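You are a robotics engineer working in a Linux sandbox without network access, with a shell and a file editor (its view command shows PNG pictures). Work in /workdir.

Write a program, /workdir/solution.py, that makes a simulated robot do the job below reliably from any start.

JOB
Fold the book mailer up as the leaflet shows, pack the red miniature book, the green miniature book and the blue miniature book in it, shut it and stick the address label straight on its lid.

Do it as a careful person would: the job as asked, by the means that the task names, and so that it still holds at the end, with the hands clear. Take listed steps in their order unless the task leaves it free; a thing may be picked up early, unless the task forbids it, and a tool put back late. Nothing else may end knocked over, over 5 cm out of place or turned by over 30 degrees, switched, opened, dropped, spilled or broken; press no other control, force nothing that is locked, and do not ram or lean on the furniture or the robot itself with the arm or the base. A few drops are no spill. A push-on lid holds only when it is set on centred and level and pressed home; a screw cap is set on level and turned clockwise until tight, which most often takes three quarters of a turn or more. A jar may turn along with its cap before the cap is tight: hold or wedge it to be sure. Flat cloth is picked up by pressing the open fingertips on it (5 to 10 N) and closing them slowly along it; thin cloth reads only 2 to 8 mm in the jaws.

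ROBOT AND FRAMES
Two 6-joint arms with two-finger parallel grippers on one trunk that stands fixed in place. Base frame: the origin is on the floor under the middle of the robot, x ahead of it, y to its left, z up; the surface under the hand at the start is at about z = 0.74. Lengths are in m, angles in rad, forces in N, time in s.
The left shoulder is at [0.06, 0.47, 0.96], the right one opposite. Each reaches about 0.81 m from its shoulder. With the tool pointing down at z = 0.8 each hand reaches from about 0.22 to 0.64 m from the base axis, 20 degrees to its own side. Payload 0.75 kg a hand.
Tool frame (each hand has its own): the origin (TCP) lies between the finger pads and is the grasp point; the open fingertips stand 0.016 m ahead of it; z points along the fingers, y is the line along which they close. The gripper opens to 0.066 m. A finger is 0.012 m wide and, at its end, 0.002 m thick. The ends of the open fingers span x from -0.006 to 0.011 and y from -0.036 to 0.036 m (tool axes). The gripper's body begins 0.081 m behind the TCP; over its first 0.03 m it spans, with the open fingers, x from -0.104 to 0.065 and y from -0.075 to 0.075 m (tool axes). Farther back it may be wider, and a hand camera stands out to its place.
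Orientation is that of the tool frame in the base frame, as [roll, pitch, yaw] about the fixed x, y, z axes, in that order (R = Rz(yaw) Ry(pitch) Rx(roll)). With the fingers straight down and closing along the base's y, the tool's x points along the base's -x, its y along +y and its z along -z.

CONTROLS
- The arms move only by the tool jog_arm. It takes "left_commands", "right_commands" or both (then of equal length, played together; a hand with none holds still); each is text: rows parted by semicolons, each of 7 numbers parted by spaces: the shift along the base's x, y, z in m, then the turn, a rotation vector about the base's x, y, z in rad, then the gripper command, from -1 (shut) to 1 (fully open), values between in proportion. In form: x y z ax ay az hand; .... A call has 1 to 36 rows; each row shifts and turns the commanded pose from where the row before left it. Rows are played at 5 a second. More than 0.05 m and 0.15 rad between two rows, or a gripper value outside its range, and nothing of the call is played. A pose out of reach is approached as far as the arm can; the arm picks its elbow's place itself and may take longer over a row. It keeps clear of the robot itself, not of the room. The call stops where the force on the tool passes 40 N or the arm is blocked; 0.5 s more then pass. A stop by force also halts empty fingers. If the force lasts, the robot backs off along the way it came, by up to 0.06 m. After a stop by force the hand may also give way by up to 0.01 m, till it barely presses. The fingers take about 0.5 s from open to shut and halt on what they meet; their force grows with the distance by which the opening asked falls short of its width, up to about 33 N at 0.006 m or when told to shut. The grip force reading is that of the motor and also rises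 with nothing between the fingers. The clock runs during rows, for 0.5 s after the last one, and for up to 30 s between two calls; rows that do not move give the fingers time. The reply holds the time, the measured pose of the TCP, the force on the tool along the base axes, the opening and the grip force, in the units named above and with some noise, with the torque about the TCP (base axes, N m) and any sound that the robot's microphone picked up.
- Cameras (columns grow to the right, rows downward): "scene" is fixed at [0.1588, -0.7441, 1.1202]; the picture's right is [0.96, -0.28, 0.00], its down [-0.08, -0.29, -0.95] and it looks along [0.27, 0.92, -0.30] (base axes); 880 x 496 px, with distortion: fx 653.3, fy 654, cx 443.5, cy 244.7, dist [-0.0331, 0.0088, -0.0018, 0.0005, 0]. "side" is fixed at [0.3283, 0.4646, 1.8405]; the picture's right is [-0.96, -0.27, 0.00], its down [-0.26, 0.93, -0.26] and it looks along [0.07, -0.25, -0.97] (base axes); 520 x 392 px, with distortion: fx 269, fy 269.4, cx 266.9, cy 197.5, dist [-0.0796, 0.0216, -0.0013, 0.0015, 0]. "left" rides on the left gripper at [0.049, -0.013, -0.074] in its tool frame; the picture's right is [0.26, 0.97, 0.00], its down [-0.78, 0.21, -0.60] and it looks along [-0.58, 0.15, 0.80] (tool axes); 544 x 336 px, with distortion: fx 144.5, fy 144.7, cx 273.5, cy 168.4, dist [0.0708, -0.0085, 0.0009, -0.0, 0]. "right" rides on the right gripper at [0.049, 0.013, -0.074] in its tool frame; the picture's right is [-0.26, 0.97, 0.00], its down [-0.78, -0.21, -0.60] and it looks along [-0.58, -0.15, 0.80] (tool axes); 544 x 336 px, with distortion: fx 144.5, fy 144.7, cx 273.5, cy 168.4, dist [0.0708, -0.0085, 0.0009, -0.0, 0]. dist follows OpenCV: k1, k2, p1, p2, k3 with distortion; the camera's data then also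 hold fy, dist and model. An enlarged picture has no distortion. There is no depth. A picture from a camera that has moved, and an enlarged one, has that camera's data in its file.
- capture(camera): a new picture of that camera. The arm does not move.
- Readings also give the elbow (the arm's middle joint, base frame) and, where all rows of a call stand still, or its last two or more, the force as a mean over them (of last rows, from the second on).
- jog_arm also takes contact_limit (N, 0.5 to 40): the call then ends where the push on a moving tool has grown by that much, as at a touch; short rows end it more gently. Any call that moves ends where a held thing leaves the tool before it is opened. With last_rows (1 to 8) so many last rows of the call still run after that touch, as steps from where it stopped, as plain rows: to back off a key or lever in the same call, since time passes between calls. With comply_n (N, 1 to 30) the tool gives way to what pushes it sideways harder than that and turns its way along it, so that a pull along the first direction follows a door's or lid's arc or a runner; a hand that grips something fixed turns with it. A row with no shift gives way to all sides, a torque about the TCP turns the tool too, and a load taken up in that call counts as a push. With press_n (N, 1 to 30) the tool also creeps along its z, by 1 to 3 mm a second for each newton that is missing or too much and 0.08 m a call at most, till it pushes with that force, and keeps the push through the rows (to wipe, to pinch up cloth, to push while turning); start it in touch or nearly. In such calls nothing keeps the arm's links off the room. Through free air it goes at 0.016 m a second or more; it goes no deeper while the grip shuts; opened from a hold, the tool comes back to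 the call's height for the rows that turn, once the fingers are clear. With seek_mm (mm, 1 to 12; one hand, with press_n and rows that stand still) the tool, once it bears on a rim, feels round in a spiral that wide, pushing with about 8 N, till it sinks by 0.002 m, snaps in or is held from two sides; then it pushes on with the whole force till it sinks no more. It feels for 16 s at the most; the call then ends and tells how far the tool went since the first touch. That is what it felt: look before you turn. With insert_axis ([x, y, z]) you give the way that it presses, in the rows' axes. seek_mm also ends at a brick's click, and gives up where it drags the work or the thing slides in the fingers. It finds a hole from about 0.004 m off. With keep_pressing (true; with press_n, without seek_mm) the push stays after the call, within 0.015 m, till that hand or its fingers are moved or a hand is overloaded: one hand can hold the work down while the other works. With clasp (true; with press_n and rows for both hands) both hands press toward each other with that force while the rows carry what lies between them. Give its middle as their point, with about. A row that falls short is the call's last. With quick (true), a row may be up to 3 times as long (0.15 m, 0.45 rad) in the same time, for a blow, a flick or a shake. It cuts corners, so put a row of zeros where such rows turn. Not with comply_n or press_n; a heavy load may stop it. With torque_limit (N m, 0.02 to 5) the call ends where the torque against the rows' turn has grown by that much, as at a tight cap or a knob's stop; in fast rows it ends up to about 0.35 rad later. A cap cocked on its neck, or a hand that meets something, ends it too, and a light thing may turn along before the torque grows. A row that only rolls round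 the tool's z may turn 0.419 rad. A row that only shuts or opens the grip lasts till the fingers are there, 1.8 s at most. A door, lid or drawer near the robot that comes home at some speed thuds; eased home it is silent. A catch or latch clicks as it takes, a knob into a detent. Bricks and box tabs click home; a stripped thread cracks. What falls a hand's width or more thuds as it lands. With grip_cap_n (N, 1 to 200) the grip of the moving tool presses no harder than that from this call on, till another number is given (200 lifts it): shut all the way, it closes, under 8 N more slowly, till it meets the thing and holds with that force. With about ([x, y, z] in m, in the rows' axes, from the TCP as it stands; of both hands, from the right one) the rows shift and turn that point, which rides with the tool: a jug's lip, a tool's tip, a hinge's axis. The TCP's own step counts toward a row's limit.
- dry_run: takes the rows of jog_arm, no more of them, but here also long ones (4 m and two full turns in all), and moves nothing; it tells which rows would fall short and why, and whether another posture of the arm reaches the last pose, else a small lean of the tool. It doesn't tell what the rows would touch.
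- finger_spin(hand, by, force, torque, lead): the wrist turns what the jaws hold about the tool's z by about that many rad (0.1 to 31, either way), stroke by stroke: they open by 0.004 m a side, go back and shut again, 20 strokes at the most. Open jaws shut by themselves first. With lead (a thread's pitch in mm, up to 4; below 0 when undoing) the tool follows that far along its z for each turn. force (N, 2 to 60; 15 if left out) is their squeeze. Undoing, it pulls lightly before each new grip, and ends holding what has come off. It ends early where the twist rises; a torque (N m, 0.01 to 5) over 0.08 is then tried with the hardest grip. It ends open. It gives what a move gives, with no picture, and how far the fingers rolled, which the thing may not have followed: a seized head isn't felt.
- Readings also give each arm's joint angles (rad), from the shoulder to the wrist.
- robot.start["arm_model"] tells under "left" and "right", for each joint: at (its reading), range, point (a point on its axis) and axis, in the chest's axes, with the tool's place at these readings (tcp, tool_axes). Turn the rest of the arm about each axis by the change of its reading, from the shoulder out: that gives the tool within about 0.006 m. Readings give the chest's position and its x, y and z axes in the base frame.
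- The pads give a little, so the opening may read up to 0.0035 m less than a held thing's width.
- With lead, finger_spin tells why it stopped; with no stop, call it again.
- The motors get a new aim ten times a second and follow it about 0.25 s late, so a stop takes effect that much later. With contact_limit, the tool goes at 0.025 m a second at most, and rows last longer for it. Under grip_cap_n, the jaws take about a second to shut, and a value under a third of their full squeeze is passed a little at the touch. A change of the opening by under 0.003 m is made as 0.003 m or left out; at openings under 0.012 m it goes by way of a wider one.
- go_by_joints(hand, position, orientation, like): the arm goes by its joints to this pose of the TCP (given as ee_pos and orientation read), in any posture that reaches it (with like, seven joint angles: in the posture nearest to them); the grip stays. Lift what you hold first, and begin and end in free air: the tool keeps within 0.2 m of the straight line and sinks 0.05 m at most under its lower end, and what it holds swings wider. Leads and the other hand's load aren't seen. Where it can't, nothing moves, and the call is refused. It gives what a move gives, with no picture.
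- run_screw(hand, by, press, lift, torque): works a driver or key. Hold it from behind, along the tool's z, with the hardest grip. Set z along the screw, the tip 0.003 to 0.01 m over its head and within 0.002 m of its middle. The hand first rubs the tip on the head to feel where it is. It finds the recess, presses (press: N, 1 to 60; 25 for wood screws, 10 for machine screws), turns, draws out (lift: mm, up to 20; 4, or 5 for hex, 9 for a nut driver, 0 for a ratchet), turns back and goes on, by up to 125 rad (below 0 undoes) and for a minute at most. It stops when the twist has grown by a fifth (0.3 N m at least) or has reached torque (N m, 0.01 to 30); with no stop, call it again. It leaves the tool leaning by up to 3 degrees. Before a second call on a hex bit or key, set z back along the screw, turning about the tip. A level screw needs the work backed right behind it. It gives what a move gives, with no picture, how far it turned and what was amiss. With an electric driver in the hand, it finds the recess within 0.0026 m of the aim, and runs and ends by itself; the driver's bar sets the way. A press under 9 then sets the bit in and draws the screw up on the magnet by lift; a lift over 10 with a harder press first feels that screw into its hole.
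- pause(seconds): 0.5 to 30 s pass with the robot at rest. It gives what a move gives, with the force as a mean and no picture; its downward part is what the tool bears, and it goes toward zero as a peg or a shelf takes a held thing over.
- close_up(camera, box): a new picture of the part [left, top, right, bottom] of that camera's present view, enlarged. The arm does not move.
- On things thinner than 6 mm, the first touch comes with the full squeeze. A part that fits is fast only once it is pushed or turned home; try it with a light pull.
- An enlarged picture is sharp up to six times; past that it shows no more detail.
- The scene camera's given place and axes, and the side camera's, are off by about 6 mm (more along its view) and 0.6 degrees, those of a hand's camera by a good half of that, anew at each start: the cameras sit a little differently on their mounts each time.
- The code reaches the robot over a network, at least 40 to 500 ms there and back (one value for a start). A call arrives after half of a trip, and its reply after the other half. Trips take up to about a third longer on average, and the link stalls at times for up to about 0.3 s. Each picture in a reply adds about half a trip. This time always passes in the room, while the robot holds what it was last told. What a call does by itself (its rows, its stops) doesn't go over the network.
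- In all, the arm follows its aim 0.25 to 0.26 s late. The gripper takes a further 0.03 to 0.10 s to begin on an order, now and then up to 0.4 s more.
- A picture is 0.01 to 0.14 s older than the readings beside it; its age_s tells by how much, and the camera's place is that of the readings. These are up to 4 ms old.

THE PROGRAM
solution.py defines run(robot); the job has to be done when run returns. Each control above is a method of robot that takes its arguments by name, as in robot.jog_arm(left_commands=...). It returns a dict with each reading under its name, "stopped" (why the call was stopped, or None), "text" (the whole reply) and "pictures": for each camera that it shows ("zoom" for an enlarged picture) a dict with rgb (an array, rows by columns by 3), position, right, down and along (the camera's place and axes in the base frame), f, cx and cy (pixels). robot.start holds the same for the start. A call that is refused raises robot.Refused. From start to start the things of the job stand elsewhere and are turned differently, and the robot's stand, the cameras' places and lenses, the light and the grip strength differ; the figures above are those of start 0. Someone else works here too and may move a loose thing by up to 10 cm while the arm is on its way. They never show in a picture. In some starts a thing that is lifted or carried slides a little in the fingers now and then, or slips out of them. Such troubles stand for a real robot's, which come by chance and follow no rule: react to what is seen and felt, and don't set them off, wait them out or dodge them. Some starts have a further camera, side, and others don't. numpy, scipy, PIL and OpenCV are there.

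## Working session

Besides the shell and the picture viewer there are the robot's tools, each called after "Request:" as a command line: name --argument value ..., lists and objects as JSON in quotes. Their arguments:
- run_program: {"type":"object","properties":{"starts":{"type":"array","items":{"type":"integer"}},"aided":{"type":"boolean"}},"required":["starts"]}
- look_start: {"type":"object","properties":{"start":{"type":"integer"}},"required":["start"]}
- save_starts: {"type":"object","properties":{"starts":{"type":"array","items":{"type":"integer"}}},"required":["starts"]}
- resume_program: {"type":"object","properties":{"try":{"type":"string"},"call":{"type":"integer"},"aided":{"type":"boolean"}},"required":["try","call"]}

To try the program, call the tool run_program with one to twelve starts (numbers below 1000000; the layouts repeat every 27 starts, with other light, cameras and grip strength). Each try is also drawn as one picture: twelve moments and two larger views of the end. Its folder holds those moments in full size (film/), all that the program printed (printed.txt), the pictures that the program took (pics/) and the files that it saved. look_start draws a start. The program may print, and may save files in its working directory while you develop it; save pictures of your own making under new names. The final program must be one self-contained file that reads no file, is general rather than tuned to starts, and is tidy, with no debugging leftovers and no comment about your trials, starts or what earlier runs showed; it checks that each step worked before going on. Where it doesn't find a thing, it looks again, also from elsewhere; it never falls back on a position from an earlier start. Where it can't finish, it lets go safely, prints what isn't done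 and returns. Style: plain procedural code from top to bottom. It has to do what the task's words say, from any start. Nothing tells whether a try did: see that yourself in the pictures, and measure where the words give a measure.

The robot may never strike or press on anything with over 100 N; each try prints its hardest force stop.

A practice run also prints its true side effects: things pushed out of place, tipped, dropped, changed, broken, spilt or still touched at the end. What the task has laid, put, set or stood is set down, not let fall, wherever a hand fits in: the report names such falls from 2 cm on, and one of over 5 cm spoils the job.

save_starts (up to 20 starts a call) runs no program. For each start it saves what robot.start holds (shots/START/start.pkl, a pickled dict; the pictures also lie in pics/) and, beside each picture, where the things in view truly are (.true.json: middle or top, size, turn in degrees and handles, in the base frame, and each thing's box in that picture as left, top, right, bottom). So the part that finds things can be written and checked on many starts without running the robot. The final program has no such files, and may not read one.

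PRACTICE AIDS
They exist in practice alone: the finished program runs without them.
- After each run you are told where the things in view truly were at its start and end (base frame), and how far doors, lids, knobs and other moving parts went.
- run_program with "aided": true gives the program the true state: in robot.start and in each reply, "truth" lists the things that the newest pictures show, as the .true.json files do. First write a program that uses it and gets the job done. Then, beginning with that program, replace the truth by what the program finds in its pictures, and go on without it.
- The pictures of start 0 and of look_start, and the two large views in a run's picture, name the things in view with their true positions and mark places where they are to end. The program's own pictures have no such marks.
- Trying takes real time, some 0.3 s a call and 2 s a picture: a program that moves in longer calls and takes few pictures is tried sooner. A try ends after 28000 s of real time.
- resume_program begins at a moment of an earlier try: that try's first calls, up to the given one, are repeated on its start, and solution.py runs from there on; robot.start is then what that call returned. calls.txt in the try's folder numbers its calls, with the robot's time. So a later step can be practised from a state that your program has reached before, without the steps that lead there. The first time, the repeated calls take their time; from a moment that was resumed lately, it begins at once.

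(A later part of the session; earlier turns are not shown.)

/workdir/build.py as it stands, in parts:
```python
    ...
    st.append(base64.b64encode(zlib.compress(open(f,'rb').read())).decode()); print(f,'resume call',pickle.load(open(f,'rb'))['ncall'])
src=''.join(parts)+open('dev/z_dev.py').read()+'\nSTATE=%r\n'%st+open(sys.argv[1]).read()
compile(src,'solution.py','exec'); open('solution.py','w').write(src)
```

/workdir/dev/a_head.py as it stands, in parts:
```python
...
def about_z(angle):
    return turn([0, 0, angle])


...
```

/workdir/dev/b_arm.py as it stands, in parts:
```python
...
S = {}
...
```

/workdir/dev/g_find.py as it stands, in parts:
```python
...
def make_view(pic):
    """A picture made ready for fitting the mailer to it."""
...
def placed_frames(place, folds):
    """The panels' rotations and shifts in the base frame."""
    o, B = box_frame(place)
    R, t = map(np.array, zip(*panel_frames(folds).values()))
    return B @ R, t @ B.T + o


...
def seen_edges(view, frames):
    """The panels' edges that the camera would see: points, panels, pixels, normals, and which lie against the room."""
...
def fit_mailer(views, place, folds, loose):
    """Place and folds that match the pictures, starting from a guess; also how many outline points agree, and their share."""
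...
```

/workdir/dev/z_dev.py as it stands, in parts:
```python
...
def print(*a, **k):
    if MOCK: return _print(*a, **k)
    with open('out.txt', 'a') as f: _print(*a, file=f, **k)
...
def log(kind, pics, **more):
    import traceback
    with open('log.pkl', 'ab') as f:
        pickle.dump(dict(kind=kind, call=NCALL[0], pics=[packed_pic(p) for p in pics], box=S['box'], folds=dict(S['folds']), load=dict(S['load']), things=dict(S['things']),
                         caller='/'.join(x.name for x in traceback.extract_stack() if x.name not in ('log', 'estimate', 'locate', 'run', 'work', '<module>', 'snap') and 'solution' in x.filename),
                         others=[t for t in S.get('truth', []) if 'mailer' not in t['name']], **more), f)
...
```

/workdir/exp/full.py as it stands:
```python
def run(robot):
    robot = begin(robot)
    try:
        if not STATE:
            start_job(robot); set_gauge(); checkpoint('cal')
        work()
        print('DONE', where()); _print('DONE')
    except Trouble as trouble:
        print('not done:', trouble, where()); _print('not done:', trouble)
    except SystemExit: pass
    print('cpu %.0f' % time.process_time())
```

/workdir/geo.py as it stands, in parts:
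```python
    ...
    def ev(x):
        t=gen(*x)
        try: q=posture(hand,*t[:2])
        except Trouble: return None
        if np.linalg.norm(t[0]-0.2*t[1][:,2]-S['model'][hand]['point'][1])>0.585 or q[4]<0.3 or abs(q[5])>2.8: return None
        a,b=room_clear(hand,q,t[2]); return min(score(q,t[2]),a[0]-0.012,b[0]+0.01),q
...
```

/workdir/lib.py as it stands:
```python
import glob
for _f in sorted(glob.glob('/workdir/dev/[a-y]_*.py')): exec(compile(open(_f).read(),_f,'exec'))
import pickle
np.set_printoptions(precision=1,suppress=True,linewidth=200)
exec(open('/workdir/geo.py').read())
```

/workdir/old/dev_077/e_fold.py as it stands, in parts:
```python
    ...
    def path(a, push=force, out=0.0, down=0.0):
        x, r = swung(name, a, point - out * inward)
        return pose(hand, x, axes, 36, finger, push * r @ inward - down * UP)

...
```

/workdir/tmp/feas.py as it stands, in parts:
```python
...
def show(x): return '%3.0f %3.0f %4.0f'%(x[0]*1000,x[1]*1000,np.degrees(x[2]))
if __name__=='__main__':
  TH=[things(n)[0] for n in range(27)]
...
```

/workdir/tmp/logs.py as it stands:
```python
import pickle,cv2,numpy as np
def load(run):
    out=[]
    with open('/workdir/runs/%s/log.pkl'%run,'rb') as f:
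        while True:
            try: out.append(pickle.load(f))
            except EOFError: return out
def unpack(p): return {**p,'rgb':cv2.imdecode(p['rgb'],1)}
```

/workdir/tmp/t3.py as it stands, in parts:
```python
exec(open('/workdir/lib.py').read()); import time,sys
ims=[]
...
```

View /workdir/tmp/a.png

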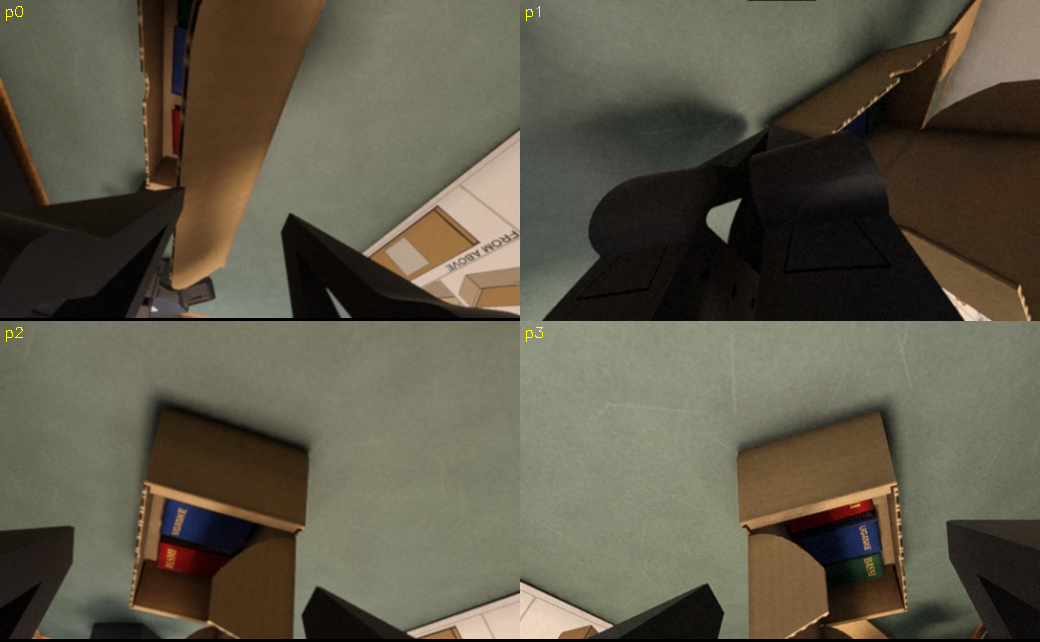

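```bash
cd /workdir
cat > tmp/ev.py <<'E'
exec(open('/workdir/lib.py').read()); _real=estimate if 'estimate' in globals() else None
exec(open('dev/z_dev.py').read()); print=_print
import time,sys; sys.path.insert(0,'tmp')
from logs import *
def overlay(view,place,folds,text):
    im=np.clip(view['pic']['rgb'][...,::-1].astype(float)**.7*5.5,0,255).astype('u1')
    pts,pan,x,ac,ol=seen_edges(view,placed_frames(place,folds))
    for a,o in zip(x,ol): cv2.circle(im,tuple((a*4).round().astype(int)),4,(255,0,255) if o else (255,255,0),-1,cv2.LINE_AA,2)
    cv2.putText(im,text,(4,16),0,.5,(0,255,255),1); return cv2.resize(im,(544,336))
def setup(run):
    import glob
    S.update(pickle.load(open(sorted(glob.glob('runs/%s/ck_*.pkl'%run))[0],'rb'))); return load(run)
def views_of(e):
    S.update(box=e['box'],folds=e['folds'],load=e['load'],things=e['things'])
    return [make_view(unpack(p)) for p in e['pics']]
def sh(f): return ' '.join('%s%+.0f' % ('tilt' if k == 'base' else ''.join(w[0] for w in k.split()).upper(), v) for k, v in sorted(f.items()))
def rel(place,true): return np.r_[about_z(true[2])[:2,:2].T@(place-true)[:2]*1000,np.degrees(place[2]-true[2])]
def sheet(ims,cols=3):
    while len(ims)%cols: ims.append(ims[0]*0)
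    cv2.imwrite('tmp/a.png',np.vstack([np.hstack(ims[i:i+cols]) for i in range(0,len(ims),cols)]))
if __name__=='__main__':
  run=sys.argv[1]; L=setup(run); pick=[int(a) for a in sys.argv[2:]]; ims=[]
  for i,e in enumerate(L):
    if e['kind']!='locate' or pick and i not in pick: continue
    t0=time.time(); V=views_of(e); box,tf=e['true']
    place,f,n,share=fit_mailer(V,e['box'],e['folds'],e['loose'])
    d={k:f[k]-tf.get(k,0) for k in f if (k in e['seen'] or k=='base') and abs(f[k]-tf.get(k,0))>3.5}
    print(i,e['caller'].replace('/confirm','/c')[-26:].ljust(26),'g',rel(e['box'],box).round().astype(int),'e',rel(place,box),n,'%.2f'%share,sh(d),'%.0fs'%(time.time()-t0))
    if pick: ims+=[overlay(v,place,f,str(i)) for v in V]
  if pick: sheet(ims,2 if len(pick)<3 else 4)
E
python3 tmp/ev.py 085_start1 2>&1 | sed 's/  */ /g'
```

```text
4 raise_back/bring/slide/c g [0 0 0] e [ 0.2 0.1 -0.1] 74 0.70 0s
5 raise_back/bring g [5 2 4] e [-0.1 0.1 -0. ] 142 0.96 0s
6 raise_back/lift_wing/c g [0 0 0] e [0.3 1. 0.1] 111 0.96 0s
7 raise_back/lift_wing g [0 0 0] e [0.7 1.3 0.1] 104 0.97 0s
8 raise_back/lift_wing g [0 0 0] e [1.1 1.6 0.2] 91 0.95 0s
9 raise_back/c g [0 0 0] e [1. 1.1 0. ] 179 0.93 0s
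10 raise_back g [0 0 0] e [-0.3 -0.4 -0. ] 502 0.95 0s
11 raise_front/bring/slide/c g [0 0 0] e [-0.4 -0.1 -0. ] 153 0.92 0s
12 raise_front/bring g [-1 9 2] e [ 0.1 0.6 -0. ] 173 0.94 0s
13 raise_front/c g [0 0 0] e [-1.8 1.1 -0.1] 183 0.77 0s
14 raise_front g [-3 -6 -3] e [-1.2 0.9 -0. ] 135 0.68 0s
15 raise_front g [ 0 -3 0] e [ 0.5 2.9 -0.5] 170 0.84 1s
16 raise_front/crease_back/c g [0 0 0] e [-0.2 0.1 0.1] 166 0.81 0s
17 raise_front/crease_back g [ 4 20 -5] e [-0.1 -0.5 0. ] 419 0.74 LBE-6 1s
18 bring/carry/steady_front/c g [0 0 0] e [ 2.9 -0.3 0. ] 284 0.85 RBE-21 0s
19 fold_ear/bring g [-1 3 0] e [ 2.4 0. -0.2] 222 0.81 LW+4 RBE-4 0s
20 fold_ear/pinch_flap/c g [0 0 0] e [0.1 0.3 0.2] 64 0.67 0s
21 fold_ear g [0 0 0] e [3.6 0.3 0.2] 169 0.63 B-4 LW+7 1s
22 fold_ear/pinch_flap/c g [0 0 0] e [2.9 1.8 0. ] 98 0.89 0s
23 fold_ear g [-2 -3 1] e [4.1 0.9 0.4] 146 0.58 LW+5 1s
24 raise_flap/c g [0 0 0] e [-0.1 0.2 0. ] 160 0.84 0s
25 raise_flap g [-5 -2 0] e [4. 0.7 0.4] 167 0.70 1s
26 roll_flap/c g [0 0 0] e [-0.9 0.5 0. ] 155 0.90 LI+5 LT-8 LW-4 0s
27 g [0 1 0] e [ 0.1 -1.1 0.4] 302 0.68 LFE+5 LI+13 LT-18 LW+4 RFE+4 1s
28 roll_flap/steady_front/c g [0 0 0] e [6.5 0.6 0.3] 199 0.78 0s
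29 roll_flap/c g [ 0 -1 0] e [-0.2 1.3 -0. ] 125 0.81 0s
30 roll_flap g [ 2 0 -1] e [ 1.3 -0.6 0.7] 362 0.63 LI+5 LT-5 1s
31 bring/carry/steady_front/c g [0 0 0] e [-0.7 -4.4 1.1] 195 0.67 0s
32 fold_ear/bring g [1 1 0] e [-1.2 -1.7 0.5] 135 0.73 0s
33 fold_ear/pinch_flap/c g [0 0 0] e [-0.2 0.5 -0.3] 62 0.89 0s
34 fold_ear g [0 1 0] e [ 0.4 -3.7 1.7] 171 0.74 0s
35 fold_ear/pinch_flap/c g [0 0 0] e [-5.2 1.5 0.4] 109 0.96 LO+4 0s
36 fold_ear g [ 2 -2 -1] e [-0.4 -0.6 0.5] 169 0.82 0s
37 raise_flap/c g [0 0 0] e [ 0.6 0.5 -0.1] 129 0.88 0s
38 raise_flap g [ 2 0 -1] e [-0.7 -2.2 0.6] 129 0.66 RI-4 0s
39 roll_flap/bring g [1 2 0] e [-2. 0.8 -0.5] 75 0.58 0s
40 roll_flap/c g [0 0 0] e [-1. 0. -0.6] 119 0.84 RT-10 0s
41 roll_flap g [-1 -2 0] e [ 2.1 -0.4 0.1] 313 0.61 RI+6 RO+4 RT-7 1s
43 pack_book/lay_book g [0 0 0] e [ 0.9 -0.1 0.4] 190 0.84 L+4 0s
44 pack_book g [-2 -1 0] e [0.4 0.2 0.4] 214 0.66 L+4 0s
47 pack_book/lay_book g [0 0 0] e [ 0.6 -0.2 -0.3] 191 0.81 0s
48 pack_book g [1 0 0] e [ 0.5 -0.2 -0.2] 229 0.76 0s
51 pack_book/lay_book g [0 0 0] e [ 0.3 -0.2 -0.4] 200 0.78 F+4 0s
52 pack_book g [0 0 0] e [ 0.8 -0.4 -0.2] 221 0.73 0s
54 fold_wing/steady_front/c g [0 0 0] e [-2.2 -6.3 -0.5] 150 0.55 F+23 0s
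55 fold_wing/pinch_flap/c g [0 2 0] e [ 0.8 1.2 -1.1] 75 0.88 0s
56 fold_wing g [ 1 -1 0] e [ 0.8 -1.2 0. ] 290 0.64 LW-8 1s
57 fold_wing/steady_front/c g [0 0 0] e [ 0.4 -2.4 0.2] 206 0.77 F+15 L+5 0s
58 fold_wing/pinch_flap/c g [0 1 0] e [1.3 1.1 1. ] 72 0.91 0s
59 fold_wing g [0 0 0] e [ 1.8 -0.1 0.2] 322 0.68 1s
60 close_lid/set_wing/c g [0 0 0] e [ 0.5 -0. -0.1] 234 0.67 0s
61 close_lid/crease_tuck/c g [ 4 0 -1] e [-0.1 -0.8 0.1] 106 0.55 RW+6 0s
62 close_lid/crease_tuck g [ -3 -38 -3] e [ 0.4 -1.9 -0.2] 191 0.59 1s
63 close_lid/set_wing/c g [0 0 0] e [ 0.8 -2. 0.2] 119 0.66 0s
64 close_lid/shut_lid/c g [0 0 0] e [ 2.4 -1.5 -0.1] 167 0.78 T+9 0s
65 close_lid g [ 0 -2 1] e [ 1.2 -0.3 -0. ] 253 0.74 1s
66 close_lid/set_wing/c g [0 0 0] e [ 1.4 -2.9 -0.7] 164 0.55 T+23 0s
67 close_lid/set_wing/c g [0 0 0] e [-0.4 -0.3 0. ] 111 0.56 0s
68 close_lid/shut_lid/c g [0 0 0] e [-0.3 0.3 0.1] 176 0.76 0s
69 close_lid g [0 0 0] e [ 1.2 -1. 0.1] 505 0.85 1s
70 close_lid/bring/slide/c g [0 0 0] e [-1. -0.6 0. ] 156 0.87 LO+4 0s
71 close_lid/bring g [ 4 11 -3] e [ 0.6 1. -0.4] 156 0.87 0s
72 close_lid/bring/slide/c g [0 0 0] e [-0.2 -0.6 0.1] 150 0.81 0s
73 close_lid/bring g [4 4 0] e [ 0.3 -0.1 -0.3] 114 0.83 0s
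74 close_lid/shut_lid/c g [0 0 0] e [-0.2 0.2 -0.2] 146 0.76 L-7 T-14 0s
75 close_lid g [-1 -7 1] e [ 0.5 -0.8 -0. ] 415 0.81 1s
```

```bash
cd /workdir && wc -l dev/*.py exp/full.py
```

```text
    42 dev/a_head.py
   268 dev/b_arm.py
   100 dev/c_shape.py
   205 dev/d_way.py
   170 dev/e_cam.py
   118 dev/f_cal.py
   155 dev/g_find.py
    52 dev/h_things.py
   191 dev/i_place.py
   176 dev/j_fold.py
   168 dev/k_side.py
   169 dev/l_pack.py
   133 dev/m_shut.py
   106 dev/n_label.py
    85 dev/y_run.py
   110 dev/z_dev.py
    11 exp/full.py
  2259 total
```

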